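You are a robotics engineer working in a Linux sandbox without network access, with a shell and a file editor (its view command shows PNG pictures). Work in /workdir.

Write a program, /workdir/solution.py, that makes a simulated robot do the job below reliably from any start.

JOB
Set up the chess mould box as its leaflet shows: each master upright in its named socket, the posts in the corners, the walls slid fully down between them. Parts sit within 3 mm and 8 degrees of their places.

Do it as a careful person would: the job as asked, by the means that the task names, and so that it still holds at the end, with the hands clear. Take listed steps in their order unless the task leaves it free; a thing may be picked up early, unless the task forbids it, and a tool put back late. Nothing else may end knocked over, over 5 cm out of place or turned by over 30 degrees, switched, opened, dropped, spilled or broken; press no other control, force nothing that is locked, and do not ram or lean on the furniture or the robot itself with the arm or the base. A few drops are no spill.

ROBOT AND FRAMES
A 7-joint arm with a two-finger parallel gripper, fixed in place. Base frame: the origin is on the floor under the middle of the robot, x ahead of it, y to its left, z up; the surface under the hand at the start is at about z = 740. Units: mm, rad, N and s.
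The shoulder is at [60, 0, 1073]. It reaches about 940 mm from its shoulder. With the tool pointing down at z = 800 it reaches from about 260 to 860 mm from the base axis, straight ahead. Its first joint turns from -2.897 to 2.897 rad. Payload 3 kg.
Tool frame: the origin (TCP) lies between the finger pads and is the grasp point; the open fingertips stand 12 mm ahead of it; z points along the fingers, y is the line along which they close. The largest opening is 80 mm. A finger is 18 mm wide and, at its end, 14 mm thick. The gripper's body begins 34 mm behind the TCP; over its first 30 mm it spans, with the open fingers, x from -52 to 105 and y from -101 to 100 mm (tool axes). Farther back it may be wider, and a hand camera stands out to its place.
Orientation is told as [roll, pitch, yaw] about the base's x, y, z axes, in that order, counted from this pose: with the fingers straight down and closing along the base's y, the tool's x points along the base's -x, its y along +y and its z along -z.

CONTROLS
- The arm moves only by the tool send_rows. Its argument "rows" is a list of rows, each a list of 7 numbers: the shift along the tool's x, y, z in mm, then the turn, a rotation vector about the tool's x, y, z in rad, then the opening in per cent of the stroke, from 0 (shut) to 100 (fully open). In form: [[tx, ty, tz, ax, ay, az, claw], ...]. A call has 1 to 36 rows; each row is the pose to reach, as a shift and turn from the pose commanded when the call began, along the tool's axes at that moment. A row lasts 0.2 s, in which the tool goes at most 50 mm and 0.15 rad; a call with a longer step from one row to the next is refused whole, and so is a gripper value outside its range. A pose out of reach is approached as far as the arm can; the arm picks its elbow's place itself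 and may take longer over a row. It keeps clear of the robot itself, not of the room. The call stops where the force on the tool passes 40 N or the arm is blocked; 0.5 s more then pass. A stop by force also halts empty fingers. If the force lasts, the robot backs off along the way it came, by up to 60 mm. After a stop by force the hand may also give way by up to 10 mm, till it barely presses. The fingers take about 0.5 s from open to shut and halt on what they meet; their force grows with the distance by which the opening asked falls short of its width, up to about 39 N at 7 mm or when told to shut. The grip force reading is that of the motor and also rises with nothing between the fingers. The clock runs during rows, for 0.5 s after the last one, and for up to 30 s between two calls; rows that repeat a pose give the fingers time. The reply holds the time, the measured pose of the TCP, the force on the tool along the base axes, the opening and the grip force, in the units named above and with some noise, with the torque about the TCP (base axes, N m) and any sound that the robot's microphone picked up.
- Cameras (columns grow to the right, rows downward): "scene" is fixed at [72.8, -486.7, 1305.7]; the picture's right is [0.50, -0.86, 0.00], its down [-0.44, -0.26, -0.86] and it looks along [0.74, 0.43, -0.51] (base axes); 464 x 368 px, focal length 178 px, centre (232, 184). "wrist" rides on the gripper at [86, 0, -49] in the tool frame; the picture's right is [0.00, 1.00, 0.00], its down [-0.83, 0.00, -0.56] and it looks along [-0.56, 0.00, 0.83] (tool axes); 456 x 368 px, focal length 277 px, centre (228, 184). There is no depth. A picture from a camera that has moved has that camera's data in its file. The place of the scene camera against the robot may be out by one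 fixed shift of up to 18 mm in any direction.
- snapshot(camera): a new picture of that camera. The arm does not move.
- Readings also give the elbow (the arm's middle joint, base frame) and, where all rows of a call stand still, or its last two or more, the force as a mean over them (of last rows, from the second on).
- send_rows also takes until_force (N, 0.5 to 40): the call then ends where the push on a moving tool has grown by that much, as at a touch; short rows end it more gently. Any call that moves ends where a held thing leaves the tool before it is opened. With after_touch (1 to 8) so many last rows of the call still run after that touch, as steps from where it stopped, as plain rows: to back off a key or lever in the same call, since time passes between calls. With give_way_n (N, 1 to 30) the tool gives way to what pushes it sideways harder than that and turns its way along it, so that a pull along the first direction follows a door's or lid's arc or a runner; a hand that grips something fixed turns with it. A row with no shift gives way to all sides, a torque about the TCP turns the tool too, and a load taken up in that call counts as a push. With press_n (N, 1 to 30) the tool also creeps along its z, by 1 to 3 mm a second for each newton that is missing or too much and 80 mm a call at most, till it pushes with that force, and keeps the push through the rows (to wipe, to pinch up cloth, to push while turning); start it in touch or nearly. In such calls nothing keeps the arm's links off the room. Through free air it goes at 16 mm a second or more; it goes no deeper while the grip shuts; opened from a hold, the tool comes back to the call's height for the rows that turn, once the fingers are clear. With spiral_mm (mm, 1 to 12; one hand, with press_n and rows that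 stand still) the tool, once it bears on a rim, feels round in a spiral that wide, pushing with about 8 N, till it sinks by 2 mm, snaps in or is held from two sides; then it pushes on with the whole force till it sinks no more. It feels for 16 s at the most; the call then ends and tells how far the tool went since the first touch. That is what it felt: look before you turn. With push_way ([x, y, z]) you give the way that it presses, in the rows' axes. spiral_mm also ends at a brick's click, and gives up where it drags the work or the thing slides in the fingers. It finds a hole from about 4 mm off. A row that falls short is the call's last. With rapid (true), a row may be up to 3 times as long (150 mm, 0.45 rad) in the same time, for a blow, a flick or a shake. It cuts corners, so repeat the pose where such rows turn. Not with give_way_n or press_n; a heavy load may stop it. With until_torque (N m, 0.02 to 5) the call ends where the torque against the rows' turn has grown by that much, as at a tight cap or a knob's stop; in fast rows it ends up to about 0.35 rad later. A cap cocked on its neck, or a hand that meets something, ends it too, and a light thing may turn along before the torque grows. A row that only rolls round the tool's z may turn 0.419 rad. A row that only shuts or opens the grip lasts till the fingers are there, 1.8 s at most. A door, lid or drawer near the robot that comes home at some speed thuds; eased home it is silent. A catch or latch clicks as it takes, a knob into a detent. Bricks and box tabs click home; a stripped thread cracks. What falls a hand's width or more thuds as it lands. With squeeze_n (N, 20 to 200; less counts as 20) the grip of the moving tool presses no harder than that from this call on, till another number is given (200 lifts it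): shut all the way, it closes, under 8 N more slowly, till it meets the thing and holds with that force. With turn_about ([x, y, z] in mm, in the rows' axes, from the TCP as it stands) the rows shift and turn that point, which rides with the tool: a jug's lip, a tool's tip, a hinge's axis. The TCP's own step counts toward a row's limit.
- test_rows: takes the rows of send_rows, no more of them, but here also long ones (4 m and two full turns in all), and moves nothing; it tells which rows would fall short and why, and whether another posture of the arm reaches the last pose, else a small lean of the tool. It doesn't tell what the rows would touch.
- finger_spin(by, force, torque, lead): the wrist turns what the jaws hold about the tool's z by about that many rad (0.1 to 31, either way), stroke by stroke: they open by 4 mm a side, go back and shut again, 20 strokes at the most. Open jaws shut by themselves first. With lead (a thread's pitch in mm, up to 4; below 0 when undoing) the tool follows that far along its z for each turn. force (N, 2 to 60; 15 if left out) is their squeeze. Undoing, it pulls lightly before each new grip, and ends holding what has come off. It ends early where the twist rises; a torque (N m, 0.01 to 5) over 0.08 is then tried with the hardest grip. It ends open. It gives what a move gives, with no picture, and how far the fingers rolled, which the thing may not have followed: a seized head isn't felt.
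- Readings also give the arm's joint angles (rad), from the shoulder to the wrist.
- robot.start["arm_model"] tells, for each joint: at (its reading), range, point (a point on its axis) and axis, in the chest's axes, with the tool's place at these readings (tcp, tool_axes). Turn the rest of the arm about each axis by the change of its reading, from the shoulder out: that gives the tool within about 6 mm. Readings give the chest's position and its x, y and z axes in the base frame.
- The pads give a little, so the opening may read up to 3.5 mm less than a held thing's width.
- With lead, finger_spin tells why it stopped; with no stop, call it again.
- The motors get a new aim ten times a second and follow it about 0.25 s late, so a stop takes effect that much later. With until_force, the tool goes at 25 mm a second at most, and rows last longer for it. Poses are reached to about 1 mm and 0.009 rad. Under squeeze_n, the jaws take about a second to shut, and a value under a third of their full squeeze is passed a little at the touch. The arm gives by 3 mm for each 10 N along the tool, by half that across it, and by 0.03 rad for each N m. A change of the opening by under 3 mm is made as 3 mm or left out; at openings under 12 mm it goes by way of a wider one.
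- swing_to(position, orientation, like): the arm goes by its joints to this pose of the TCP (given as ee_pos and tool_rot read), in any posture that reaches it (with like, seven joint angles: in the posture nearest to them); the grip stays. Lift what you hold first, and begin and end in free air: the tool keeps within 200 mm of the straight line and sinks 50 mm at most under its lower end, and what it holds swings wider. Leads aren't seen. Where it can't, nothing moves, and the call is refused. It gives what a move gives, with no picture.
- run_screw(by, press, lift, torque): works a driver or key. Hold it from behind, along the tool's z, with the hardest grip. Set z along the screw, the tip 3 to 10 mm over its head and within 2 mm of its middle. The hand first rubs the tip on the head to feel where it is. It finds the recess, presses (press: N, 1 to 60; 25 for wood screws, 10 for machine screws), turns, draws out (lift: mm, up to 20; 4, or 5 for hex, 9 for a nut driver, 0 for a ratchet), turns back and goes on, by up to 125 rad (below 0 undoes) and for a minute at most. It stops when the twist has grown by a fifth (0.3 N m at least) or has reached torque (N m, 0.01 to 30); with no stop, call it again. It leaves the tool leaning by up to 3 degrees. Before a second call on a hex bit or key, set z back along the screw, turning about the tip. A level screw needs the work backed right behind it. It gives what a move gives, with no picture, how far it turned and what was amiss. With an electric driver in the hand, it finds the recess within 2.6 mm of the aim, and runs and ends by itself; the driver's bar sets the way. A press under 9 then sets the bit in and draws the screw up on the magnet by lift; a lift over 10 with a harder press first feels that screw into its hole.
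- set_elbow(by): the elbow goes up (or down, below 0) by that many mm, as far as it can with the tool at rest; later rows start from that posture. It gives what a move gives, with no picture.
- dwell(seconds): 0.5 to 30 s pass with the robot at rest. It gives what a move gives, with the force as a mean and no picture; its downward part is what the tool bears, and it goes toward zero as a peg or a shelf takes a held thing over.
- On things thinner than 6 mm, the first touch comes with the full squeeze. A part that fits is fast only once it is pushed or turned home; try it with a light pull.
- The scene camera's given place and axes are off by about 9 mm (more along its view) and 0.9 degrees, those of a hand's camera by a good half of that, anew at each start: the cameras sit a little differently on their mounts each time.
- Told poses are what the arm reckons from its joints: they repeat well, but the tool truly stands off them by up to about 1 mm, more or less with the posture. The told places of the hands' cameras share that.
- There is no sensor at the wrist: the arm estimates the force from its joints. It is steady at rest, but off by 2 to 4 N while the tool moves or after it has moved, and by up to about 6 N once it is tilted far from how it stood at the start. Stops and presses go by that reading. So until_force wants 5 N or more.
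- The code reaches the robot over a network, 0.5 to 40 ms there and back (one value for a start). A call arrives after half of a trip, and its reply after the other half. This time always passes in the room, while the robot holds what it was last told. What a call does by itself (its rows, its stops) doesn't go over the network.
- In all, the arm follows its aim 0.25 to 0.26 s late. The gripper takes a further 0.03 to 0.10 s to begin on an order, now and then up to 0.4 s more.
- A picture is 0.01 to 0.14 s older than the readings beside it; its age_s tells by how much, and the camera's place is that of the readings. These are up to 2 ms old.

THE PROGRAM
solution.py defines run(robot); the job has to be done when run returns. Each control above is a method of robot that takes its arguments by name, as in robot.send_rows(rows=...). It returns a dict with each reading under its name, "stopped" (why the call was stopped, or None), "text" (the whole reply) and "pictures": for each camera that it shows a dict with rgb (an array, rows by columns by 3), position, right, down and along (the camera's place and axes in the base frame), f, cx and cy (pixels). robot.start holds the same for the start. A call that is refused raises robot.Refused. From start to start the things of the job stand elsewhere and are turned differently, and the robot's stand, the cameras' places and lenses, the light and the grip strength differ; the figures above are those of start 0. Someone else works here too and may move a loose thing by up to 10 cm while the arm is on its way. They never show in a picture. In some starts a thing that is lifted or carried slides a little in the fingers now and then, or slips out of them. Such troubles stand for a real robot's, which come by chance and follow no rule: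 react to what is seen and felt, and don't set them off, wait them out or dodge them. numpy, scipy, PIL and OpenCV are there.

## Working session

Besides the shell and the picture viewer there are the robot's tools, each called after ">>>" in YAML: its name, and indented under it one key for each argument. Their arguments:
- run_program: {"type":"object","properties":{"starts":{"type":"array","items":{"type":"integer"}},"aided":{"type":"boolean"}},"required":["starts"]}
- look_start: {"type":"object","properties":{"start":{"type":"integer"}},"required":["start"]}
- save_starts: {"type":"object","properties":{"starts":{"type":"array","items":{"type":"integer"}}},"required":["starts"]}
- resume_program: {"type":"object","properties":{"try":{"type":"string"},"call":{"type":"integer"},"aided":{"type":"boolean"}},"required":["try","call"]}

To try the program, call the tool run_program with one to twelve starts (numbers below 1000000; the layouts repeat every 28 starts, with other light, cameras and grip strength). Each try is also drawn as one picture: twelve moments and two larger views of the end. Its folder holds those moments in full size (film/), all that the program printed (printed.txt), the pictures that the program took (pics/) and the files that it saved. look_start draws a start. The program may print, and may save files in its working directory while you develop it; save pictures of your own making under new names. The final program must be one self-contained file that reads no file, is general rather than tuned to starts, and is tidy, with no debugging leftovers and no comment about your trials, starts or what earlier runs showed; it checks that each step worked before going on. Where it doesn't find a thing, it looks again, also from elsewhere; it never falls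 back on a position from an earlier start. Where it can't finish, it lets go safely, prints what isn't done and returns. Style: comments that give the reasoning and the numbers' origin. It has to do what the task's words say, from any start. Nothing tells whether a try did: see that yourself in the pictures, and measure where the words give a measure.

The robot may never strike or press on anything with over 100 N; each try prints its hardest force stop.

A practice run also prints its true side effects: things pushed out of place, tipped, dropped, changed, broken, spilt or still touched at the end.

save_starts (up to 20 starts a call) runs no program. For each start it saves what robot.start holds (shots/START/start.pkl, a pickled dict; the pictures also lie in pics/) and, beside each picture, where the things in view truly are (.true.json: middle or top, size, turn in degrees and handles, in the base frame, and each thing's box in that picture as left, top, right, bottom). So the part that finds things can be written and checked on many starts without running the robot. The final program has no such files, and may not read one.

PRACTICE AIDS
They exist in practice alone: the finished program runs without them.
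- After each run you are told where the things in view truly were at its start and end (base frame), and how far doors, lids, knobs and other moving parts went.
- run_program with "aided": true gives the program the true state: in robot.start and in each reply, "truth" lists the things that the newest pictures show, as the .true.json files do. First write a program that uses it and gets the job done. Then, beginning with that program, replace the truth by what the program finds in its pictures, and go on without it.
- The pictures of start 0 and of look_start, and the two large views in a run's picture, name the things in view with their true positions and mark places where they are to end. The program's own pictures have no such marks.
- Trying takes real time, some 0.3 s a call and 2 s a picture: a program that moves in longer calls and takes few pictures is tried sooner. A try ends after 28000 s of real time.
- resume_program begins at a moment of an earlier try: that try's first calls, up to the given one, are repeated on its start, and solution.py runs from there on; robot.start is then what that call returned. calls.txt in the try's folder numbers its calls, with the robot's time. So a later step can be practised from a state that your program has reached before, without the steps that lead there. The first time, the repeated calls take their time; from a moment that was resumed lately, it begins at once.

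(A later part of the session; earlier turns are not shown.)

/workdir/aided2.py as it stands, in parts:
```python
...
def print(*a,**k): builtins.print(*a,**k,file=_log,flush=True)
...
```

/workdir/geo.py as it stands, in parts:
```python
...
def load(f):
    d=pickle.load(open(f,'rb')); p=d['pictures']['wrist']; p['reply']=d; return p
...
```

```bash
cd /workdir; cat lib1.py; echo ------; cat src/10_shapes.py; echo ------; cat plan0.py; echo ------; cat aided2.py
```

```text
import numpy as np, time, pickle
from scipy.spatial.transform import Rotation as Rot
from PIL import Image
R0=np.diag([-1.,1,-1])
def rot_of(rpy): return Rot.from_euler('xyz',rpy).as_matrix()@R0
def ori(yaw=0,pitch=0,roll=0):
    return Rot.from_euler('xyz',np.radians([roll,pitch,yaw])).as_matrix()@R0
class Arm:
    def __init__(s,robot):
        s.r=robot; s.last=robot.start; s.claw=s.last['opening']; s.sync(); s.v=True
    def sync(s):
        s.p=np.array(s.last['ee_pos'],float); s.R=rot_of(s.last['tool_rot'])
    def go(s,p=None,R=None,claw=None,step=45,hold=0,**kw):
        if claw is not None: s.claw=claw
        R=s.R if R is None else R
        p=s.p if p is None else np.array(p,float)
        d=s.R.T@(p-s.p); w=Rot.from_matrix(s.R.T@R).as_rotvec()
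        n=int(max(1,np.ceil(np.linalg.norm(d)/step),np.ceil(np.linalg.norm(w)/0.14)))
        rows=[[*map(float,d*k/n),*map(float,w*k/n),min(100,s.claw/.8)] for k in range(1,n+1)]
        rows+=[rows[-1]]*hold
        s.last=l=s.r.send_rows(rows=rows,**kw)
        s.p,s.R=p,R
        if l['stopped'] or 'press_n' in kw or np.linalg.norm(p-l['ee_pos'])>4: s.sync()
        extra=[x[:70] for x in l['text'].split('\n') if not x.startswith(('time_s','ee_pos','tool_rot','contact','mean f','ft_t','opening','gripper_f','joint','elbow','chest','stopped'))]
        st=l['stopped'] if l['stopped'] and 'as much as was asked' not in l['stopped'] else ''
        if s.v or extra or st: print('  go',np.round(p,1),kw or '','->',l['ee_pos'],'F',l['contact_force'],'op',l['opening'],st[:90],extra or '')
        return l
    def snap(s,name,cam='wrist',show=None):
        r=s.r.snapshot(camera=cam)
        pic=r['pictures'][cam]
        Image.fromarray(pic['rgb']).save(name+'.png')
        pickle.dump(r,open(name+'.pkl','wb'))
        if show: print('   truth',[(t['centre'],t['yaw'],t['tilt'],t['foot_top_z']) for t in r.get('truth',[]) if show in t['name']])
        return pic
    def look(s,name,cam_pos,yaw,pitch,roll=0):
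        R=ori(yaw,pitch,roll)
        s.go(np.array(cam_pos,float)-R@[86,0,-49],R,hold=2)
        return s.snap(name)
------
import cv2
import numpy as np
from scipy import ndimage, sparse
from scipy.sparse.csgraph import dijkstra
from scipy.spatial.transform import Rotation

UP = np.array([0.0, 0.0, 1.0])
TABLE_Z, BOARD_Z, CLEAT_Z, BASE_Z = 740.0, 749.0, 761.0, 765.0
SOCKET_Z, HOLE_Z, POST_TOP_Z = 760.0, 753.0, 841.0
RACKS_Y = (-160.0, -215.0, -270.0, -325.0)


def turn(axis, degrees):
    return Rotation.from_euler(axis, degrees, degrees=True).as_matrix()


def box(x, y, z):
    return np.array([(a, b, c) for a in x for b in y for c in z], float)


def lathe(foot, *upper):
    profile = [(foot - 1, 0), (foot, 1), (foot, 6.7), (0.82 * foot, 10), (0.6 * foot, 13), *upper]
    a = np.linspace(0, 2 * np.pi, 40, endpoint=False)
    rings = [np.c_[r * np.cos(a), r * np.sin(a), np.full(len(a), z)] for r, z in profile]
    return [np.vstack(rings[:4])] + [np.vstack(pair) for pair in zip(rings[3:], rings[4:])]


def slab(half, *outline):
    return np.array([(x, y, z) for x in (-half, half) for y, z in outline], float)


SHAPES = {
    'king': lathe(16, (6, 40), (10.6, 40.3), (10.6, 42.3), (6.2, 43.5), (9.6, 54.7), (1.6, 57))
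    + [box((-1.5, 1.5), (-1.6, 1.6), (56, 67.5)), box((-1.5, 1.5), (-4.8, 4.8), (61.3, 64.5))],
    'queen': lathe(15, (5.4, 38.5), (9.9, 39), (9.9, 41), (6, 42), (9, 54), (8.6, 55.5), (2, 57), (1.5, 60)),
    'bishop': lathe(13.5, (5.2, 31), (8.7, 31.3), (8.7, 33.5), (4.5, 34.5), (7, 41), (2, 50), (1.8, 53)),
    'rook': lathe(13, (7.8, 31), (10.2, 34), (10.2, 44.5)),
    'pawn': lathe(11.5, (4.6, 23), (7.8, 24), (7.8, 26), (4.2, 26.9), (6.2, 29.3), (6.9, 32.3),
                  (6.2, 35.3), (3.8, 38.1), (0.5, 39.2)),
    'knight': lathe(14, (8.8, 15.5))
    + [slab(5, (6, 16), (5, 27), (2, 33), (-7, 40), (-9.5, 27), (-8, 16)),
       slab(5, (2, 33), (10, 32), (11, 37), (2, 46), (-3, 46), (-7, 40)),
       slab(2, (1.5, 46), (-0.5, 50), (-2.5, 46))],
    'post': [box((sx * 3, sx * 10), (sy * 3, sy * 10), (0, 88)) for sx in (-1, 1) for sy in (-1, 1)]
    + [box((-5, 5), (-5, 5), (0, 88))],
    'long': [box((-76.5, 76.5), (-2.5, 2.5), (0, 78))],
    'short': [box((-50.5, 50.5), (-2.5, 2.5), (0, 78))],
}


class Pose:
    def __init__(self, p=(0, 0, 0), R=np.eye(3)):
        self.p, self.R = np.array(p, float), np.array(R, float)

    def __call__(self, points):
        return np.asarray(points, float) @ self.R.T + self.p

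    def __mul__(self, other):
        return Pose(self(other.p), self.R @ other.R)

    def inv(self):
        return Pose(-self.R.T @ self.p, self.R.T)

    def shifted(self, by):
        return Pose(self.p + by, self.R)


def down(yaw=0.0, lean=0.0):
    return turn('z', yaw) @ turn('y', -lean) @ np.diag([-1.0, 1.0, -1.0])
------
def lattice(x, y, z, step=7.0):
    axes = [np.linspace(a, b, int(np.ceil(abs(b - a) / step)) + 1) for a, b in (x, y, z)]
    grid = np.stack(np.meshgrid(*axes), -1).reshape(-1, 3)
    skin = np.any((grid == [x[0], y[0], z[0]]) | (grid == [x[1], y[1], z[1]]), axis=1)
    return grid[skin]
HAND_BODY = np.vstack([lattice((-32, 32), (-101, 101), (-34, -34)), lattice((-53, -31), (-20, 20), (-38, -38)),
                       lattice((70, 112), (-15, 15), (-40, -40))])
def hand_points(opening):
    finger = np.vstack([lattice((-9, 9), (0, 14), (-9, 12)), lattice((-11, 11), (14, 27), (-20, -20))])
    finger[:, 1] += opening / 2
    return np.vstack([HAND_BODY, finger, finger * [1, -1, 1]])
def part_points(kind):
    if kind in ('long', 'short', 'post'):
        v = np.vstack(SHAPES[kind]); return lattice(*zip(v.min(0), v.max(0)))
    return np.vstack(SHAPES[kind])[::3]
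CORNER=np.array([-480.,-640.]); CELL=2.
def height_map(things, margin):
    x, y = np.meshgrid(CORNER[0] + CELL * np.arange(480), CORNER[1] + CELL * np.arange(640), indexing='ij')
    H = np.maximum(TABLE_Z, TABLE_Z + (x - 200) * 2.4).astype(np.float32)
    H[(abs(x - 25) <= 155) & (abs(y) <= 380)] = BOARD_Z
    H[(abs(x) <= 88) & (abs(y) <= 114)] = CLEAT_Z
    H[(abs(x) <= 76) & (abs(y) <= 102)] = BASE_Z
    for r in RACKS_Y: H[(abs(x) <= 32) & (abs(y - r) <= 13)] = CLEAT_Z
    for kind, pose in things:
        for piece in SHAPES[kind]:
            v = pose(piece); layer = np.zeros_like(H)
            cv2.fillConvexPoly(layer, cv2.convexHull(np.rint((v[:, 1::-1] - CORNER[::-1]) / CELL).astype(np.int32)), float(v[:, 2].max()))
            H = np.maximum(H, layer)
    k = 2 * int(round(margin / CELL)) + 1
    return cv2.dilate(H, cv2.getStructuringElement(cv2.MORPH_ELLIPSE, (k, k)))
def needed(H, pts):
    c = np.rint(pts[:, :2] / CELL).astype(int); low = {}
    for (i, j), z in zip(c, pts[:, 2]): low[i, j] = min(z, low.get((i, j), 1e9))
    P = np.pad(H, 120, mode='edge'); Z = np.zeros((240, 320), np.float32)
    for (i, j), z in low.items(): Z = np.maximum(Z, P[120 + i:600 + i:2, 120 + j:760 + j:2] - z)
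    return Z
def route(H, pts, a, b, gap=8):
    w = Rotation.from_matrix(b.R @ a.R.T).as_rotvec(); n = int(np.linalg.norm(w) / .15) + 1
    Zs = [needed(H, pts @ (Rotation.from_rotvec(w * k / n).as_matrix() @ a.R).T) + gap for k in range(n + 1)]
    cell = lambda p: tuple(np.rint((p[:2] - CORNER) / 4).astype(int))
    ca, cb = cell(a.p), cell(b.p); idx = np.arange(240 * 320).reshape(240, 320)
    def search(free, c):
        E = []
        for di, dj in ((0, 1), (1, 0), (1, 1), (1, -1)):
            m = free & np.roll(free, (-di, -dj), (0, 1)); m[-1] = m[:, 0] = m[:, -1] = False
            E.append((idx[m], idx[m] + di * 320 + dj, np.full(m.sum(), np.hypot(di, dj))))
        i, j, d = map(np.concatenate, zip(*E))
        return dijkstra(sparse.csr_matrix((d, (i, j)), (idx.size,) * 2), False, idx[c], True)
    for level in max(Zs[0][ca], Zs[-1][cb], a.p[2], b.p[2]) + np.array([0.1, 6, 12, 20, 30, 45, 60, 80, 100, 130]):
        fa, fb = Zs[0] <= level, Zs[-1] <= level
        (da, pa), (db, pb) = search(fa, ca), search(fb, cb)
        tot = np.where(np.max(Zs, 0).ravel() <= level, da + db, np.inf); m = tot.argmin()
        if np.isfinite(tot[m]): break
    def leg(free, pred, end):
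        path = [m]
        while pred[path[-1]] >= 0: path.append(pred[path[-1]])
        path = np.array(np.unravel_index(path, idx.shape)).T; out = [0]
        while out[-1] < len(path) - 1:
            out.append(next(j for j in range(len(path) - 1, out[-1], -1) if j == out[-1] + 1 or free[tuple(np.rint(np.linspace(path[out[-1]], path[j], 200)).astype(int).T)].all()))
        return [CORNER + 4 * path[k] for k in out[:-1]] + [end.p[:2]]
    return [Pose([*q, level], a.R) for q in leg(fa, pa, a)[::-1]] + [Pose([*q, level], b.R) for q in leg(fb, pb, b)]
------
import builtins
_log=open('log.txt','w')
def print(*a,**k): builtins.print(*a,**k,file=_log,flush=True)
def run(robot):
    a=Arm(robot); a.v=False
    def truth(cam='wrist'): return robot.snapshot(camera=cam)['truth']
    T=robot.start['truth']
    ws=[t for t in T if 'wall' in t['name']]; psi=ws[0]['yaw']; Rb=turn('z',psi)
    O=np.mean([t['centre'] for t in ws],0)+Rb@[0,242.5,0]; O[2]=0
    B=Pose(O,Rb); W=lambda x,y,z: B([x,y,z])
    def kind(t): return next((k for k in SHAPES if k in t['name'] and 'board' not in t['name']),None)
    def find(name,near):
        c=[t for t in truth() if name in t['name']]
        return min(c,key=lambda t:np.linalg.norm(np.array(t['centre'])-near)) if c else None
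    def inhand(name,tag):
        t=find(name,a.p+[0,0,-20])
        if t is None: print('   ',tag,'unseen',a.last['opening']); return
        d=a.R.T@(np.array(t['centre'])-a.last['ee_pos']); print('   ',tag,d.round(0),t['tilt'],t['yaw'],'op',a.last['opening'],'t',a.last['time_s'],end=';'); return t
    def others(t0):
        out=[]
        for t in truth('scene'):
            if kind(t) and np.linalg.norm(np.array(t['centre'][:2])-t0['centre'][:2])>8:
                out.append((kind(t),B.inv()*Pose([*t['centre'][:2],t['foot_top_z'][0]],turn('z',t['yaw']))))
        return out
    def ok(name,tag):
        if a.last['stopped'] or a.last['opening']<2:
            print('LOST at',tag,a.last['text'].split('\n')[-2:]); inhand(name,'now'); a.snap('lost'+name); a.snap('lost_s'+name,'scene'); print(); 
            a.go(claw=40,hold=2); a.go([*a.p[:2],930]); inhand(name,'after'); print(); return False
        return True
    def carry(name,t,hold,goal):
        here=B.inv()*Pose(a.p,a.R); inh=here.inv()*hold
        pts=np.vstack([hand_points(20),inh(part_points(name))])
        for q in route(height_map(others(t),6),pts,here,goal):
            q=B*q
            if np.linalg.norm(q.p-a.p)<2 and np.allclose(q.R,a.R,atol=.01): continue
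            a.go(q.p,q.R,step=20); inhand(name,'z%d'%(q.p[2]-(here.p[2]-749)))
            if not ok(name,'carry'): return False
        return True
    a.go([*a.p[:2],1000],ori(psi))
    def place(name,Tg,depth):
        a.go(Tg+[0,0,depth+4],hold=2); inhand(name,'over')
        a.go(Tg+[0,0,-4],step=3,until_force=8)
        left=a.last['ee_pos'][2]-Tg[2]; print(' left %.1f'%left)
        if left>2.5 and depth<20: a.go(hold=30,press_n=10,spiral_mm=3)
    for name,home,h,sock in [('queen',(0,160),47,(22,-46)),('king',(0,290),48,(22,0)),('bishop',(0,225),36,(22,46)),('knight',(-75,290),38,(-22,-46)),('pawn',(-75,160),35,(-22,0)),('rook',(-75,225),39,(-22,46))]+[('post',(85,150+55*i),66,s) for i,s in enumerate([(56,-82),(56,82),(-56,-82),(-56,82)])]:
        a.go(W(*home,max(890,a.p[2])),ori(psi),claw=44); a.go(W(*home,890),hold=1)
        t=find(name,W(*home,780)); P=np.array([*t['centre'][:2],749+h]); print(name,(Rb.T@(P-O)).round(),t['yaw']-psi+90)
        if t['tilt']>5: continue
        dy=(t['yaw']-psi+90+180)%360-180 if name=='knight' else 0
        gy=(dy+90+90)%180-90 if name=='knight' else 0
        a.go([*P[:2],890],ori(psi+gy),hold=1); a.go(P,hold=1)
        a.go(claw=0,hold=3); inhand(name,'grip')
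        Tg=W(*sock,(753 if name=='post' else 760)+h)
        if not carry(name,t,B.inv()*Pose(P-[0,0,h],Rb),B.inv()*Pose([*Tg[:2],773+h],ori(psi+(gy-dy+180)%360-180))): continue
        place(name,Tg,12 if name=='post' else 5)
        a.go(claw=a.last['opening']+10,hold=2); a.go([*a.p[:2],890])
    for name,y,slot,tn,out in [('long',-270,(56,0),-90,(45,0)),('long',-325,(-56,0),-90,(-45,0)),('short',-160,(0,-82),0,(0,-45)),('short',-215,(0,82),0,(0,45))]:
        for th,s in [(0,30 if name=='long' else 0),(10,30),(15,35),(20,40),(22,50),(26,50)]:
            h=56 if th==0 else 68
            R=ori(psi,-th); P=W(-s,y,749+h); f=P-207*R[:,2]
            if np.hypot(f[0]-60,f[1])-88*np.cos(np.radians(th))<700: break
        print(name,th,s)
        a.go([*a.p[:2],930]); a.go(P+[0,0,70],R,claw=30,hold=1); a.go(P,hold=1); a.go(claw=0,hold=3); t=inhand(name,'grip')
        Tg=W(*slot,765+h)+turn('z',psi+tn)@[-s,0,0]; St=Tg+Rb@[*out,8]
        if not carry(name,t,Pose([0,y,749]),B.inv()*Pose(St,ori(psi+tn,-th))): continue
        a.go([*St[:2],846+h],step=20); inhand(name,'risen')
        if not ok(name,'rise'): continue
        a.go([*Tg[:2],846+h],step=20); inhand(name,'across')
        if not ok(name,'across'): continue
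        place(name,Tg,76)
        a.go(claw=16,hold=2); a.go([*a.p[:2],930])
```

```bash
cd /workdir; cut -c1-600 runs/011_start21/log.txt | head -30; head -50 runs/011_start21/calls.txt | cut -c1-220
```

```text
queen [  0. 160. 796.] 0.0
    grip [-0.  1. 16.] 0 -90.0 op 19.1 t 7.8;    z773 [-0.  1. 17.] 0 -90.0 op 19.1 t 9.0;    z773 [-0.  1. 17.] 0 -90.0 op 19.1 t 10.2;    z773 [-0.  0. 16.] 0 -90.0 op 19.1 t 12.3;    over [-0.  0. 17.] 0 -90.0 op 19.1 t 13.5; left -0.5
king [ 11. 276. 797.] 59.0
    grip [-2.  1. 14.] 0 -31.0 op 19.7 t 24.9;    z773 [-3.  1. 15.] 0 -31.0 op 19.7 t 26.0;    z773 [-2.  1. 14.] 1 -31.0 op 19.7 t 26.9;    z773 [-2.  1. 14.] 0 -31.0 op 19.7 t 27.9;    z773 [-2.  1. 14.] 0 -31.0 op 19.7 t 31.1;    over [-3.  1. 14.] 0 -31.0 op 19.7 t 32.3; left 0.1
bishop [  0. 225. 785.] 0.0
    grip [-29.  69.  10.] 0 -88.0 op 0.0 t 42.9;    z776 [-29.  68.  38.] 0 -88.0 op 0.0 t 44.0;LOST at carry ['chest position: [0.1, 0.0, 1072.9]', 'chest axes: [[1.0, 0.0, 0.0], [0.0, 1.0, 0.0], [0.0, 0.0, 1.0]]']
    now [-29.  68.  38.] 0 -88.0 op 0.0 t 44.0;
    after [-29.  69. 156.] 0 -88.0 op 40.0 t 46.9;
knight [-59. 278. 787.] 134.0
    grip [-0. -0. 14.] 0 44.0 op 9.9 t 53.9;    z773 [-1.  0. 13.] 0 44.0 op 9.9 t 55.6;    z773 [-0. -0. 14.] 0 44.0 op 9.9 t 56.4;    z773 [ 1.  0. 14.] 0 -90.0 op 9.9 t 60.4;    z773 [ 1. -0. 14.] 0 -90.0 op 9.9 t 61.5;    z773 [ 1.  1. 14.] 0 -90.0 op 9.9 t 64.9;    z773 [ 1.  1. 14.] 0 -90.0 op 9.9 t 65.9;    over [ 0.  0. 14.] 0 -90.0 op 9.9 t 67.0; left 0.9
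pawn [-66. 144. 784.] 151.0
    grip [ 0.  1. 15.] 0 61.0 op 14.5 t 79.2;    z773 [ 0.  1. 15.] 0 61.0 op 14.5 t 80.4;    z773 [-0.  0. 15.] 0 61.0 op 14.5 t 81.2;    z773 [-0.  0. 15.] 0 61.0 op 14.5 t 83.3;    over [-0.  1. 16.] 0 61.0 op 14.5 t 84.5; left 0.0
rook [-75. 225. 788.] 0.0
    grip [-1.  0. 16.] 0 -90.0 op 20.0 t 95.2;    z773 [-0.  1. 17.] 1 -90.0 op 20.0 t 96.3;    z773 [-1.  1. 17.] 1 -90.0 op 20.0 t 98.9;    over [-1.  1. 17.] 1 -90.0 op 20.0 t 100.1; left 0.4
post [ 85. 150. 815.] 0.0
    grip [-0.  1. 21.] 0 -90.0 op 20.0 t 110.4;    z773 [-0.  1. 21.] 0 -90.0 op 20.0 t 111.5;    z773 [-1.  0. 22.] 0 -90.0 op 20.0 t 114.5;    z773 [-1.  0. 22.] 0 -90.0 op 20.0 t 115.2;    over [-1.  1. 21.] 0 -90.0 op 20.0 t 116.4; left -0.6
post [ 85. 205. 815.] 0.0
    grip [-1.  1. 22.] 1 -89.0 op 20.0 t 127.4;    z773 [-1.  1. 22.] 1 -89.0 op 20.0 t 128.5;    z773 [-1.  1. 22.] 1 -89.0 op 20.0 t 130.4;    z773 [-0.  0. 21.] 1 -89.0 op 20.0 t 131.2;    over [-0.  1. 22.] 1 -89.0 op 20.0 t 132.4; left 10.1
  go [715.1  -3.  829.1] {'press_n': 10, 'spiral_mm': 3} -> [713.7, -2.7, 817.7] F [1.7, -2.2, 8.7] op 20.0  ['the tool went since the first touch: [-1.5, 0.4, -0.6]']
post [ 85. 260. 815.] 0.0
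    grip [-0.  1. 22.] 1 -90.0 op 20.0 t 160.3;    z773 [ 0.  1. 23.] 1 -90.0 op 20.0 t 161.4;    z773 [-0.  1. 22.] 0 -90.0 op 20.0 t 162.8;    z773 [-0.  1. 22.] 0 -90.0 op 20.0 t 165.4;    z773 [-1.  1. 22.] 0 -90.0 op 20.0 t 167.5;    over [-1.  1. 22.] 0 -90.0 op 20.0 t 168.7; left 12.0
  go [ 605.4 -167.8  831. ] {'press_n': 10, 'spiral_mm': 3} -> [602.9, -167.8, 819.0] F [0.8, 0.6, 2.0] op 20.0 stopped in row 25: it sank and bears again, or is held from two sides; the commanded pose  ['the tool went since the first touch: [-2.9, 0.2, -12.1]']
post [ 85. 315. 815.] 0.0
    grip [ 1.  1. 22.] 1 -90.0 op 20.0 t 185.1;    z773 [ 0.  1. 22.] 1 -90.0 op 20.0 t 186.2;    z773 [ 0.  1. 22.] 1 -90.0 op 20.0 t 189.6;    z773 [-0.  1. 22.] 0 -90.0 op 20.0 t 190.4;    over [ 0.  1. 22.] 0 -90.0 op 20.0 t 191.6; left 10.8
  go [604.   -3.  829.8] {'press_n': 10, 'spiral_mm': 3} -> [604.1, -2.7, 818.6] F [-0.4, -0.8, 2.1] op 20.0 stopped in row 13: it sank and bears again, or is held from two sides; the commanded pose  ['the tool went since the first touch: [0.0, 0.6, -11.1]']
long 0 30
    grip [-30.   1.  18.] 0 0.0 op 4.9 t 204.2;    z773 [-31.   1.  18.] 0 0.0 op 4.9 t 205.6;    z773 [-30.   1.  17.] 0 0.0 op 4.9 t 207.4;    z773 [-28.   1.  18.] 0 -90.0 op 4.9 t 210.4;    z773 [-28.   1.  18.] 0 -90.0 op 4.9 t 213.9;    risen [-28.   0.  18.] 0 -90.0 op 4.9 t 215.3;    across [-28.   1.  18.] 0 -90.0 op 4.9 t 216.5;    over [-28.   1.  18.] 0 -90.0 op 4.9 t 217.7; left 75.6
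long 0 30
    grip [-32.   0.  17.] 0 0.0 op 4.9 t 227.9;    z773 [-32.   1.  16.] 0 0.0 op 4.9 t 229.4;    z773 [-32.   1.  17.] 0 0.0 op 4.9 t 230.2;    z773 [-30.   1.  17.] 0 -90.0 op 4.9 t 233.2;    z773 [-30.   1.  17.] 0 -90.0 op 4.9 t 235.3;    z773 [-49.   1.  41.] 0 -90.0 op 4.1 t 238.3;    risen [-49.   1.  41.] 0 -90.0 op 4.1 t 239.7;    across [-49.  -2.  42.] 3 -91.0 op 4.3 t 240.8;    over [-49.  -2.  41.] 4 -92.0 op 4.3 t 242.0; left 24.5
short 0 0
1 0.9 s send_rows
2 2.6 s send_rows
3 4.0 s send_rows
4 4.0 s snapshot
5 5.0 s send_rows
6 6.3 s send_rows
7 7.8 s send_rows
8 7.9 s snapshot
9 7.9 s snapshot
10 9.0 s send_rows
11 9.0 s snapshot
12 10.2 s send_rows
13 10.2 s snapshot
14 12.3 s send_rows
15 12.4 s snapshot
16 13.5 s send_rows
17 13.6 s snapshot
18 15.4 s send_rows
19 17.0 s send_rows
20 17.9 s send_rows
21 20.1 s send_rows
22 21.0 s send_rows
23 21.0 s snapshot
24 22.0 s send_rows
25 23.3 s send_rows
26 24.9 s send_rows
27 24.9 s snapshot
28 24.9 s snapshot
29 26.0 s send_rows
30 26.0 s snapshot
31 26.9 s send_rows
32 27.0 s snapshot
33 27.9 s send_rows
34 27.9 s snapshot
35 31.1 s send_rows
36 31.1 s snapshot
37 32.3 s send_rows
38 32.3 s snapshot
39 34.1 s send_rows
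40 35.4 s send_rows
41 36.4 s send_rows
42 38.1 s send_rows
43 39.0 s send_rows
44 39.1 s snapshot
45 40.0 s send_rows
46 41.4 s send_rows
47 42.9 s send_rows
48 43.0 s snapshot
49 43.0 s snapshot
50 44.0 s send_rows
```

View /workdir/runs/011_start21/film.png

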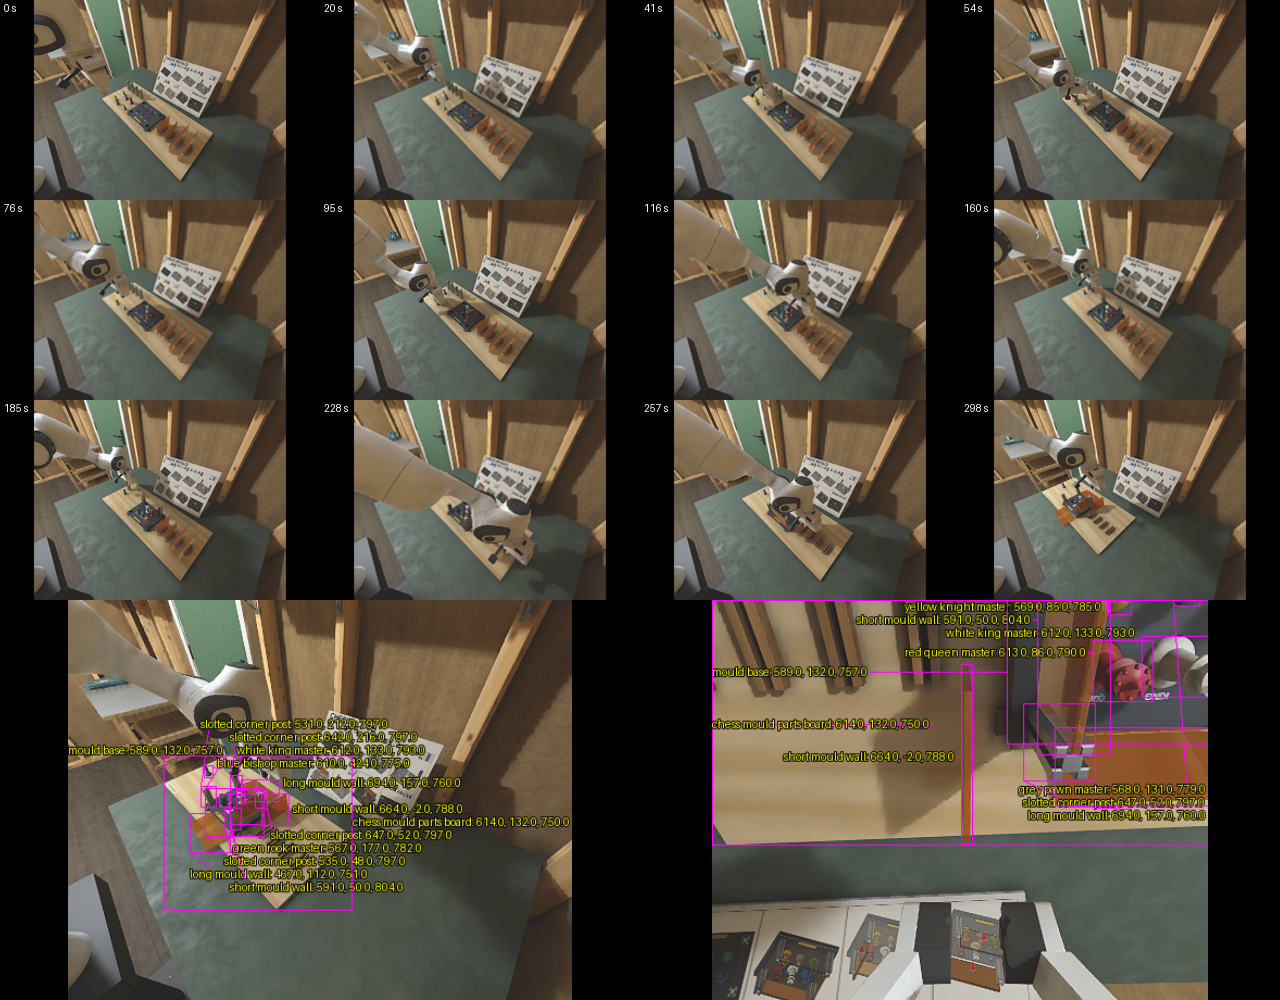

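```bash
cd /workdir; for s in 21 11 4 7; do echo == $s; grep -A12 -n '^short' runs/011_start$s/log.txt | cut -c1-520 | tail -9; done
```

```text
== 21
30:short 0 0
31-    grip [ 1. -0. 17.] 0 1.0 op 4.9 t 256.4;    z773 [ 1.  0. 17.] 0 1.0 op 4.9 t 257.7;    z773 [ 1.  1. 17.] 0 0.0 op 4.9 t 258.5;    z773 [ 1.  0. 17.] 0 0.0 op 4.9 t 259.5;    risen [ 1.  1. 17.] 0 0.0 op 4.9 t 260.8;    across [ 1.  2. 16.] 0 0.0 op 4.9 t 262.0;    over [ 1.  1. 17.] 0 0.0 op 4.9 t 263.2; left -0.1
32:short 0 0
33-    grip [ 1.  1. 17.] 0 0.0 op 4.9 t 277.4;    z773 [ 0.  1. 18.] 0 0.0 op 4.9 t 278.5;    z773 [ 1. -0. 18.] 2 1.0 op 4.9 t 280.8;    z773 [ 1.  0. 17.] 5 7.0 op 6.4 t 281.6;    z773 [ 1. -1. 18.] 4 2.0 op 5.5 t 283.8;    z773 [ 1. -0. 17.] 4 0.0 op 5.5 t 285.4;    risen [ 1.  1. 17.] 3 0.0 op 4.9 t 286.8;    across [ 1.  1. 17.] 3 0.0 op 4.9 t 287.9;    over [ 1.  1. 17.] 3 0.0 op 4.9 t 289.1; left -3.5
== 11
33:short 0 0
34-    grip [-18. 171.  16.] 6 46.0 op 0.0 t 210.8;    z791 [-18. 171.  57.] 6 46.0 op 0.0 t 212.1;LOST at carry ['chest position: [0.1, 0.1, 1073.1]', 'chest axes: [[1.0, 0.0, 0.0], [0.0, 1.0, 0.0], [0.0, 0.0, 1.0]]']
35-    now [-18. 171.  57.] 6 46.0 op 0.0 t 212.1;
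36-    after [-17. 172. 140.] 6 46.0 op 40.0 t 214.6;
37:short 0 0
38-    grip [-18. 226.  15.] 6 46.0 op 0.0 t 219.2;    z849 [-18. 227. 115.] 6 46.0 op 0.0 t 221.0;LOST at carry ['chest position: [0.1, 0.1, 1073.1]', 'chest axes: [[1.0, 0.0, 0.0], [0.0, 1.0, 0.0], [0.0, 0.0, 1.0]]']
39-    now [-18. 227. 115.] 6 46.0 op 0.0 t 221.0;
40-    after [-18. 227. 140.] 6 46.0 op 40.0 t 223.4;
== 4
143-  go [ 660. -500.  875.]  -> [659.4, -499.9, 873.8] F [0.5, -0.9, -0.6] op 30.0  ['stops so far: 2, the hardest at 68 N']
144-  go [ 660. -500.  805.]  -> [659.3, -500.1, 839.1] F [-0.2, -1.2, 0.6] op 30.0 stopped in row 3: the force on the tool passed its limit at 132 N (the readings are from a ['stops so far: 3, the hardest at 132 N']
145-  go [ 659.3 -500.1  839.1]  -> [659.3, -500.0, 839.1] F [0.9, -1.0, -1.4] op 0.0  ['stops so far: 3, the hardest at 132 N']
146-    grip [-28. 136.  52.] 0 1.0 op 0.0 t 208.1;  go [ 659.3 -500.1  859.2]  -> [659.2, -500.2, 858.6] F [0.5, -0.8, -1.1] op 0.0  ['stops so far: 3, the hardest at 132 N']
147-    z769 [-28. 136.  72.] 0 1.0 op 0.0 t 209.1;LOST at carry ['chest axes: [[1.0, 0.0, 0.0], [0.0, 1.0, 0.0], [0.0, 0.0, 1.0]]', 'stops so far: 3, the hardest at 132 N']
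148-    now [-28. 136.  72.] 0 1.0 op 0.0 t 209.1;
149-  go [ 659.3 -500.1  859.2]  -> [659.1, -500.1, 858.7] F [0.5, -0.8, -0.9] op 40.0  ['stops so far: 3, the hardest at 132 N']
150-  go [ 659.3 -500.1  930. ]  -> [659.8, -499.2, 928.4] F [1.2, -1.0, -0.7] op 40.0  ['stops so far: 3, the hardest at 132 N']
151-    after [-28. 134. 142.] 0 1.0 op 40.0 t 211.5;
== 7
42-  go [ 660. -500.  875.]  -> [660.0, -500.6, 874.4] F [-0.6, 0.0, 1.1] op 30.0  ['stops so far: 1, the hardest at 67 N']
43-  go [ 660. -500.  805.]  -> [659.4, -499.8, 803.5] F [-0.3, -0.3, -0.1] op 30.0  ['stops so far: 1, the hardest at 67 N']
44-  go [ 660. -500.  805.]  -> [659.4, -499.8, 803.5] F [-0.2, -0.1, 0.8] op 0.0  ['stops so far: 1, the hardest at 67 N']
45-    grip [-37. 225.  20.] 52 2.0 op 0.0 t 234.4;  go [ 660.  -500.   905.1]  -> [659.5, -500.1, 903.9] F [-1.0, -0.7, -0.3] op 0.0  ['stops so far: 1, the hardest at 67 N']
46-    z849 [-36. 225. 120.] 52 2.0 op 0.0 t 236.3;LOST at carry ['chest axes: [[1.0, 0.0, 0.0], [0.0, 1.0, 0.0], [0.0, 0.0, 1.0]]', 'stops so far: 1, the hardest at 67 N']
47-    now [-36. 225. 120.] 52 2.0 op 0.0 t 236.3;
48-  go [ 660.  -500.   905.1]  -> [659.6, -500.1, 903.9] F [-0.9, -0.6, -0.1] op 40.0  ['stops so far: 1, the hardest at 67 N']
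49-  go [ 660. -500.  930.]  -> [659.8, -500.2, 929.5] F [-1.0, -0.1, 0.3] op 40.0  ['stops so far: 1, the hardest at 67 N']
50-    after [-36. 225. 146.] 52 2.0 op 40.0 t 238.7;
```

```bash
cd /workdir; for s in 11 4 7; do echo == $s; grep -n -E 'LOST|grip \[' runs/011_start$s/log.txt | sed -E 's/(grip \[[^]]*\]).*(LOST at [a-z]+).*/\1 \2/; s/;.*//' | cut -c1-100; done
```

```text
== 11
2:    grip [ 0.  0. 17.] 0 150.0 op 18.4 t 9.0
4:    grip [ 1.  0. 15.] 0 -45.0 op 19.6 t 25.3
6:    grip [ 1. -0. 10.] 0 -49.0 op 16.4 t 44.9
8:    grip [-37.  37.  12.] LOST at carry
12:    grip [-1. -0. 14.] 0 -45.0 op 14.4 t 74.7
14:    grip [-0.  1. 17.] 0 -45.0 op 20.0 t 90.1
16:    grip [-1. -0. 22.] 0 -45.0 op 20.0 t 105.1
18:    grip [ 1.  0. 21.] 0 -45.0 op 20.0 t 121.5
20:    grip [ 1. -0. 21.] 0 -45.0 op 20.0 t 137.3
23:    grip [ 0.  0. 21.] 0 -45.0 op 20.0 t 160.4
25:    grip [-31.   0.  18.] 0 45.0 op 4.8 t 177.2
30:    grip [-49. 220.  41.] LOST at carry
34:    grip [-18. 171.  16.] LOST at carry
38:    grip [-18. 226.  15.] LOST at carry
== 4
2:    grip [-1.  0. 17.] 0 -90.0 op 19.0 t 8.4
4:    grip [-1.  1. 14.] 0 -90.0 op 19.5 t 24.5
6:    grip [-0. -0.  9.] 0 -90.0 op 16.5 t 42.0
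10:    grip [-25.  67.  53.] 102 -110.0 op 0.0 t 60.0
11:    z773 [-24.  66.  77.] 102 -110.0 op 0.0 t 61.0
22:    grip [-1.  0. 13.] 0 115.0 op 14.5 t 71.2
36:    grip [-1.  0. 16.] 0 -90.0 op 20.5 t 86.7
49:    grip [-0. -0. 21.] 0 -90.0 op 20.0 t 101.3
64:    grip [ 0.  1. 22.] 0 -90.0 op 20.0 t 123.8
79:    grip [-0.  1. 22.] 0 -90.0 op 20.0 t 140.9
82:    z773 [-33.  38.  64.] 90 -139.0 op 0.0 t 145.9
93:    grip [-0.  1. 22.] 1 -90.0 op 20.0 t 154.8
97:    z773 [-17.  30.  59.] 60 -59.0 op 0.0 t 160.4
107:    grip [-25.   0.  33.] 0 0.0 op 4.8 t 168.7
124:    grip [-48. 139.  46.] 5 1.0 op 0.0 t 191.6
125:    z773 [-40. 139.  69.] 5 1.0 op 0.0 t 193.0
135:    grip [-27.  81.  51.] 0 1.0 op 0.0 t 200.2
136:    z769 [-27.  81.  70.] 0 1.0 op 0.0 t 201.2
146:    grip [-28. 136.  52.] 0 1.0 op 0.0 t 208.1
147:    z769 [-28. 136.  72.] 0 1.0 op 0.0 t 209.1
== 7
2:    grip [-0.  1. 17.] 0 2.0 op 19.2 t 8.3
4:    grip [-0.  0. 15.] 1 -90.0 op 19.6 t 24.5
6:    grip [-0. -0.  8.] 0 -90.0 op 16.8 t 42.3
8:    grip [-2. -0. 14.] 1 -26.0 op 10.0 t 58.7
11:    grip [ 0.  0. 15.] 0 147.0 op 14.4 t 92.3
13:    grip [-0.  0. 16.] 0 -90.0 op 20.4 t 108.2
15:    grip [ 0.  1. 22.] 0 -90.0 op 20.0 t 123.0
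17:    grip [ 1.  1. 22.] 0 -91.0 op 20.0 t 139.6
19:    grip [ 2.  0. 22.] 0 -90.0 op 20.0 t 154.9
21:    grip [-1.  0. 23.] 1 -90.0 op 20.0 t 174.7
24:    grip [-25.   0.  33.] 0 0.0 op 4.8 t 193.4
28:    grip [-56. 192.  52.] LOST at carry
34:    grip [-36. 169.  56.] 52 2.0 op 0.0 t 225.8
35:    z835 [-36. 169. 143.] 52 2.0 op 0.0 t 227.5
45:    grip [-37. 225.  20.] 52 2.0 op 0.0 t 234.4
46:    z849 [-36. 225. 120.] 52 2.0 op 0.0 t 236.3
```

```bash
cd /workdir
cat t2lib.py; cat geo.py; sed -n '79,100p' runs/011_start4/log.txt | cut -c1-200
```

```text
from geo import *
import sys
#(f) for f in sorted(glob.glob('runs/005_start0/cal*.pkl'))]
def rect(cx,cy,hx,hy,z=0,step=3,m=1.5):
    pts=[];nr=[]
    for s in(1,-1):
        for t in np.linspace(-1,1,max(3,int(2*GEOM_N(hy)/step))): pts.append((cx+s*hx,cy+t*(hy-m),z)); nr.append((s,0,0))
        for t in np.linspace(-1,1,max(3,int(2*GEOM_N(hx)/step))): pts.append((cx+t*(hx-m),cy+s*hy,z)); nr.append((0,s,0))
    return np.array(pts),np.array(nr,float)
def GEOM_N(h): return 5 if h<7 else 10 if h<15 else 30 if h<40 else 76 if h<85 else 100
def model(g):
    parts=[rect(0,0,g[0],g[1])]+[rect(sx*g[2],sy*g[3],g[4],g[4]) for sx in(1,-1) for sy in(1,-1)]+[rect(g[5],0,g[6],g[7],g[8])]
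    kind=np.concatenate([np.full(len(p[0]),min(k,1) if k<5 else 2) for k,p in enumerate(parts)])
    return np.vstack([p[0] for p in parts]),np.vstack([p[1] for p in parts]),kind
def world(X,b,vec=False):
    R=Rot.from_rotvec([0,0,b[3]]).as_matrix()
    return X@R.T+(0 if vec else b[:3])
g0=np.array([76,102,56,82,10.4,-68.7,5.2,30.5,0.2]); b0=np.array([660,-135,765,0.]); c0=np.zeros(8)
def measure(p,g,b,c,w):
    X,N,kind=model(g); X=world(X,b);N=world(N,b,True)
    T=np.cross([0,0,1],N)
    uv=proj(p,X,c); t=proj(p,X+T*.1,c)-uv; t/=np.linalg.norm(t,axis=1)[:,None]
    n=np.c_[t[:,1],-t[:,0]]; n*=np.sign(((proj(p,X+N*.1,c)-uv)*n).sum(1))[:,None]
    o,_=cam(p,c); facing=((o-X)*N).sum(1)>0
    ok=(uv[:,0]>8)&(uv[:,0]<447)&(uv[:,1]>8)&(uv[:,1]<359)&~((uv[:,1]>275)&((uv[:,0]<115)|(uv[:,0]>325)))
    ok&=~((kind==0)&facing)&~((kind==1)&~facing&False)
    gray=p['rgb'].astype(float).mean(2)
    s=np.arange(-w-2,w+2.01,.25)
    prof=0
    for d in(-1,0,1):
        q=uv[:,None]+n[:,None]*s[None,:,None]+t[:,None]*d
        prof=prof+map_coordinates(gray,[q[...,1],q[...,0]],order=1,mode='nearest')/3
    G=gaussian_filter(prof,(0,2.5),order=(0,1))*4*np.where(kind==2,-1,1)[:,None]
    G[:,:8]=0;G[:,-8:]=0
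    i=G.argmax(1); i=np.clip(i,1,len(s)-2); k=np.arange(len(i))
    a,m,e=G[k,i-1],G[k,i],G[k,i+1]
    off=s[i]+.25*.5*(a-e)/np.minimum(a-2*m+e,-1e-6)
    ok&=(m>2)&(abs(off)<w-.3)
    return ok,uv+n*off[:,None],n,kind
import pickle, numpy as np, cv2, glob
from scipy.spatial.transform import Rotation as Rot
from scipy.ndimage import map_coordinates, gaussian_filter
from scipy.optimize import least_squares
from PIL import Image
def load(f):
    d=pickle.load(open(f,'rb')); p=d['pictures']['wrist']; p['reply']=d; return p
def cam(p,c=np.zeros(6)):
    R=np.array([p['right'],p['down'],p['along']]).T
    u,_,v=np.linalg.svd(R); R=u@v
    return p['position']+R@c[:3], R@Rot.from_rotvec(c[3:6]).as_matrix()
def proj(p,X,c=np.zeros(6)):
    o,R=cam(p,c); Y=(X-o)@R
    n=Y[...,:2]/Y[...,2:]
    fs=1+(c[6] if len(c)>6 else 0); k=c[7] if len(c)>7 else 0
    n=n*(1+k*(n**2).sum(-1,keepdims=True))
    return n*p['f']*fs+[p['cx']-.5,p['cy']-.5]
def warp(p,X,c=np.zeros(6)):
    uv=proj(p,X,c).astype(np.float32)
    return cv2.remap(p['rgb'],uv[...,0],uv[...,1],cv2.INTER_CUBIC)
    grip [-0.  1. 22.] 0 -90.0 op 20.0 t 140.9;  go [745.  -25.  839.1]  -> [745.0, -25.1, 839.8] F [-0.5, -0.5, 1.2] op 19.5  ['stops so far: 1, the hardest at 56 N']
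    z773 [ 0.  0. 47.] 0 -90.0 op 19.5 t 142.1;  go [736.  -85.  839.1]  -> [735.5, -84.9, 839.4] F [0.5, -0.9, 0.1] op 19.5  ['stops so far: 1, the hardest at 56 N']
    z773 [-0. -0. 46.] 0 -90.0 op 19.5 t 143.4;  go [ 604.  -225.   839.1]  -> [604.4, -224.7, 838.9] F [-0.6, 0.3, -0.4] op 0.0 stopped in row 10: the held thing left the tool; the commanded pose is 
    z773 [-33.  38.  64.] 90 -139.0 op 0.0 t 145.9;LOST at carry ['stops so far: 1, the hardest at 56 N', 'stopped in row 10: the held thing left the tool; the commanded pose is now the measured one']
    now [-33.  38.  64.] 90 -139.0 op 0.0 t 145.9;
  go [ 604.4 -224.7  838.9]  -> [604.3, -224.8, 838.8] F [-0.7, 0.0, -0.4] op 40.0  ['stops so far: 1, the hardest at 56 N']
  go [ 604.4 -224.7  930. ]  -> [603.7, -224.4, 929.5] F [1.0, 0.8, 0.1] op 40.0  ['stops so far: 1, the hardest at 56 N']
    after [-33.  37. 155.] 90 -139.0 op 40.0 t 148.5;
  go [745.  30. 930.]  -> [745.4, 30.1, 929.9] F [1.0, -0.4, -0.5] op 44.0  ['stops so far: 1, the hardest at 56 N']
  go [745.  30. 890.]  -> [745.0, 30.0, 890.0] F [0.3, -0.4, -0.8] op 44.0  ['stops so far: 1, the hardest at 56 N']
post [ 85. 315. 815.] 0.0
  go [745.  30. 890.]  -> [744.9, 30.0, 890.0] F [0.3, -0.3, -0.7] op 44.0  ['stops so far: 1, the hardest at 56 N']
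  go [745.  30. 815.]  -> [744.7, 30.3, 814.4] F [-0.9, 1.5, -0.4] op 44.0  ['stops so far: 1, the hardest at 56 N']
  go [745.  30. 815.]  -> [744.9, 30.1, 815.1] F [-0.9, 0.7, 0.4] op 20.0  ['stops so far: 1, the hardest at 56 N']
    grip [-0.  1. 22.] 1 -90.0 op 20.0 t 154.8;  go [745.   30.  839.1]  -> [744.2, 30.0, 839.1] F [0.0, 0.3, -1.4] op 20.0  ['stops so far: 1, the hardest at 56 N']
    z773 [ 0.  0. 22.] 1 -90.0 op 20.0 t 155.8;  go [736.    3.  839.1]  -> [736.3, 2.9, 839.0] F [-0.3, -1.1, -1.6] op 20.0  ['stops so far: 1, the hardest at 56 N']
    z773 [ 0.  0. 22.] 1 -90.0 op 20.0 t 156.7;  go [ 604.  -145.   839.1]  -> [603.4, -144.7, 838.8] F [-0.2, 0.1, -0.6] op 19.2  ['stops so far: 1, the hardest at 56 N']
    z773 [-27.   1.  45.] 13 -90.0 op 19.2 t 159.2;  go [ 604.  -203.   839.1]  -> [604.0, -203.6, 839.5] F [0.1, -1.0, -0.9] op 0.0 stopped in row 3: the held thing left the tool; the commanded pose 
    z773 [-17.  30.  59.] 60 -59.0 op 0.0 t 160.4;LOST at carry ['stops so far: 1, the hardest at 56 N', 'stopped in row 3: the held thing left the tool; the commanded pose is now the measured one']
    now [-17.  30.  59.] 60 -59.0 op 0.0 t 160.4;
  go [ 604.  -203.6  839.5]  -> [604.0, -203.4, 839.4] F [0.3, -0.9, -0.9] op 40.0  ['stops so far: 1, the hardest at 56 N']
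  go [ 604.  -203.6  930. ]  -> [603.5, -203.7, 929.4] F [0.9, -1.2, -1.4] op 40.0  ['stops so far: 1, the hardest at 56 N']
```

```bash
cd /workdir; python3 - <<'E'
import pickle,numpy as np
from PIL import Image
ims=[]
for s in range(0,28):
    d=pickle.load(open(f'shots/{s}/start.pkl','rb'))
    if s<3: print(d.keys(), d['ee_pos'])
    ims.append(np.array(Image.fromarray(d['pictures']['wrist']['rgb'][::-1,::-1]).resize((228,184))))
print([tuple(np.round(pickle.load(open(f'shots/{s}/start.pkl','rb'))['ee_pos']).astype(int).tolist()) for s in range(28)])
Image.fromarray(np.vstack([np.hstack(ims[i:i+7]) for i in range(0,28,7)])).save('v/all_w.png')
print(d['arm_model'])
E
```

```text
dict_keys(['stopped', 'text', 'time_s', 'ee_pos', 'tool_rot', 'contact_force', 'ft_torque', 'opening', 'gripper_force', 'joint angles', 'elbow', 'chest position', 'chest axes', 'pictures', 'arm_model']) [438.4, 197.4, 1040.5]
dict_keys(['stopped', 'text', 'time_s', 'ee_pos', 'tool_rot', 'contact_force', 'ft_torque', 'opening', 'gripper_force', 'joint angles', 'elbow', 'chest position', 'chest axes', 'pictures', 'arm_model']) [125.5, 387.5, 1028.1]
dict_keys(['stopped', 'text', 'time_s', 'ee_pos', 'tool_rot', 'contact_force', 'ft_torque', 'opening', 'gripper_force', 'joint angles', 'elbow', 'chest position', 'chest axes', 'pictures', 'arm_model']) [450.0, 202.7, 1049.6]
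[(438, 197, 1040), (126, 388, 1028), (450, 203, 1050), (403, 256, 1097), (432, 208, 1095), (394, -286, 1083), (422, -271, 1018), (298, -228, 1043), (495, -47, 1005), (220, 391, 1019), (388, -41, 1073), (225, 433, 1046), (547, -44, 1083), (236, 505, 997), (392, 375, 994), (387, 136, 1061), (407, 267, 1008), (444, -66, 1038), (-16, 531, 990), (416, 57, 1082), (417, 4, 1027), (481, -48, 1050), (173, 363, 1045), (416, -216, 1062), (352, -339, 1024), (446, -214, 1031), (389, 119, 1007), (390, 129, 1058)]
{'at': [0.43912, -0.59708, -0.0637, 2.67803, -0.04136, 1.06046, 0.40684], 'range': [[-2.86234, 2.86234], [-1.72788, 1.72788], [-2.86234, 2.86234], [0.10472, 3.03687], [-2.86234, 2.86234], [-0.57596, 3.12414], [-3.64774, 2.07694]], 'point': [[60.0, 0.0, 0.0], [60.0, 0.0, 0.0], [-100.8, -75.5, 261.3], [-37.0, -51.3, 307.6], [309.1, 93.9, 191.8], [309.1, 93.9, 191.8], [389.9, 128.7, 84.8]], 'axis': [[0.0, 0.0, 1.0], [-0.4251, 0.9052, 0.0], [-0.5089, -0.239, 0.827], [-0.3766, 0.9257, 0.0358], [0.8013, 0.3449, -0.4888], [-0.3955, 0.9185, -0.0004], [-0.0001, -0.0005, -1.0]], 'slides': [False, False, False, False, False, False, False], 'tcp': [389.9, 128.6, -15.2], 'tool_axes': [[-1.0, 0.0002, 0.0001], [0.0002, 1.0, -0.0005], [-0.0001, -0.0005, -1.0]]}
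```

View /workdir/v/all_w.png

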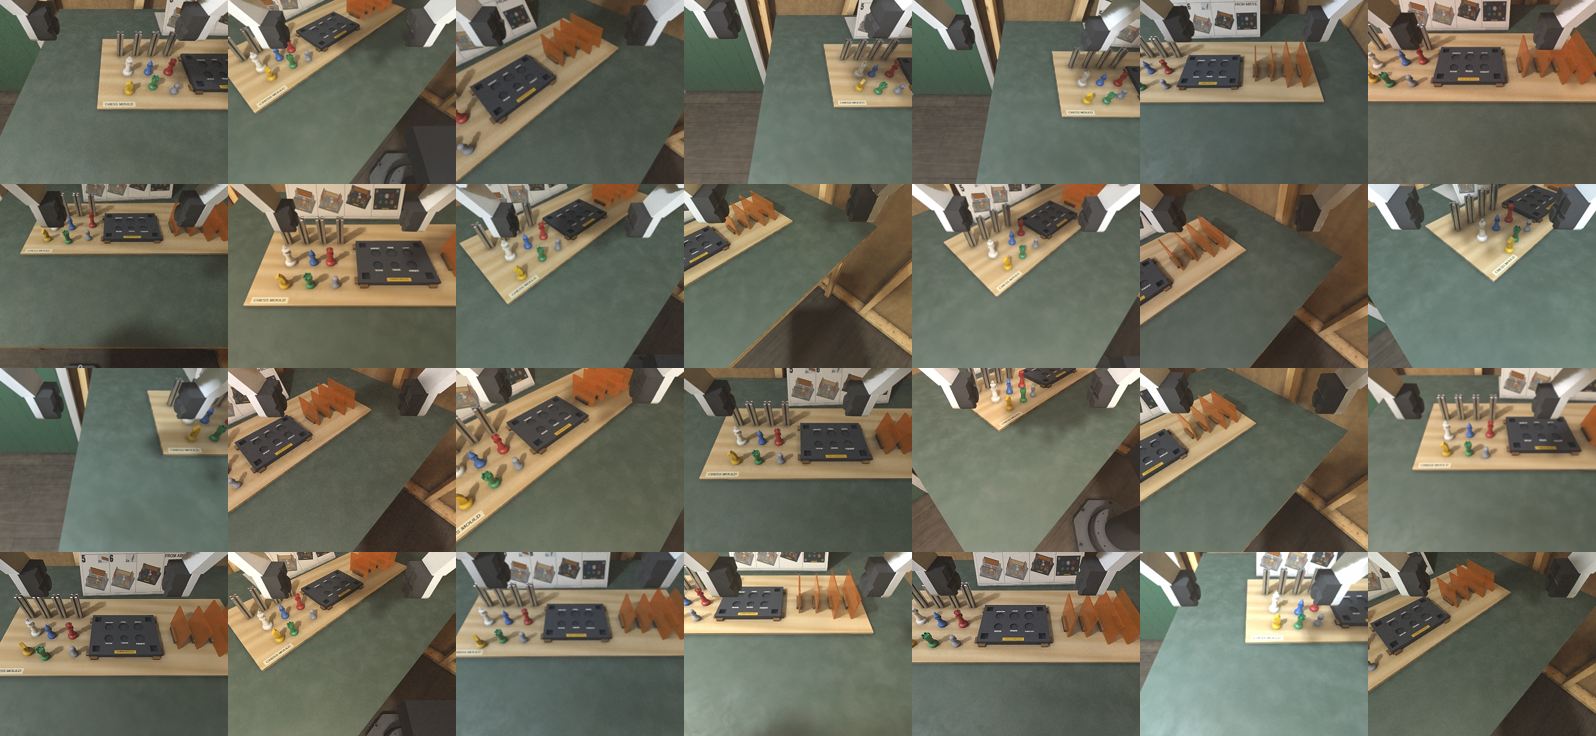

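```bash
cd /workdir; ls runs/009_start6 | tr '\n' ' '; echo; ls runs/005_start0 | grep png | tr '\n' ' '; echo;  ls runs/007_start0 | grep png | tr '\n' ' '; ls runs/009_start*/lost*.png | tr '\n' ' '
```

```text
calls.txt film film.png final.pkl final.png log.txt long270_carry.pkl long270_carry.png long270_grip.pkl long270_grip.png long270_in.pkl long270_in.png long325_carry.pkl long325_carry.png long325_grip.pkl long325_grip.png long325_in.pkl long325_in.png pics printed.txt short160_carry.pkl short160_carry.png short160_grip.pkl short160_grip.png short160_in.pkl short160_in.png short215_carry.pkl short215_carry.png short215_grip.pkl short215_grip.png short215_in.pkl short215_in.png solution.py 
cal00.png cal01.png cal02.png cal03.png cal04.png cal05.png cal06.png cal07.png cal08.png cal09.png cal10.png cal11.png cal12.png film.png leafy.png leafz.png ptop0.png ptop1.png side0.png side1.png side2.png sideb0.png sideb1.png sideb2.png 
film.png post_0_0.png post_0_10.png post_0_20.png post_14_0.png post_21_0.png post_30_0.png post_7_0.png post_end.png post_held.png post_over.png post_spiral.png queen_0_0.png queen_0_10.png queen_0_20.png queen_14_0.png queen_21_0.png queen_30_0.png queen_7_0.png queen_end.png queen_held.png queen_over.png queen_spiral.png runs/009_start11/lost_spost.png runs/009_start11/lostpost.png runs/009_start13/lost_slong.png runs/009_start13/lost_spost.png runs/009_start13/lostlong.png runs/009_start13/lostpost.png runs/009_start21/lost_spost.png runs/009_start21/lost_squeen.png runs/009_start21/lostpost.png runs/009_start21/lostqueen.png runs/009_start4/lost_sking.png runs/009_start4/lost_sshort.png runs/009_start4/lostking.png runs/009_start4/lostshort.png runs/009_start7/lost_sking.png runs/009_start7/lost_sshort.png runs/009_start7/lostking.png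 runs/009_start7/lostshort.png 
```

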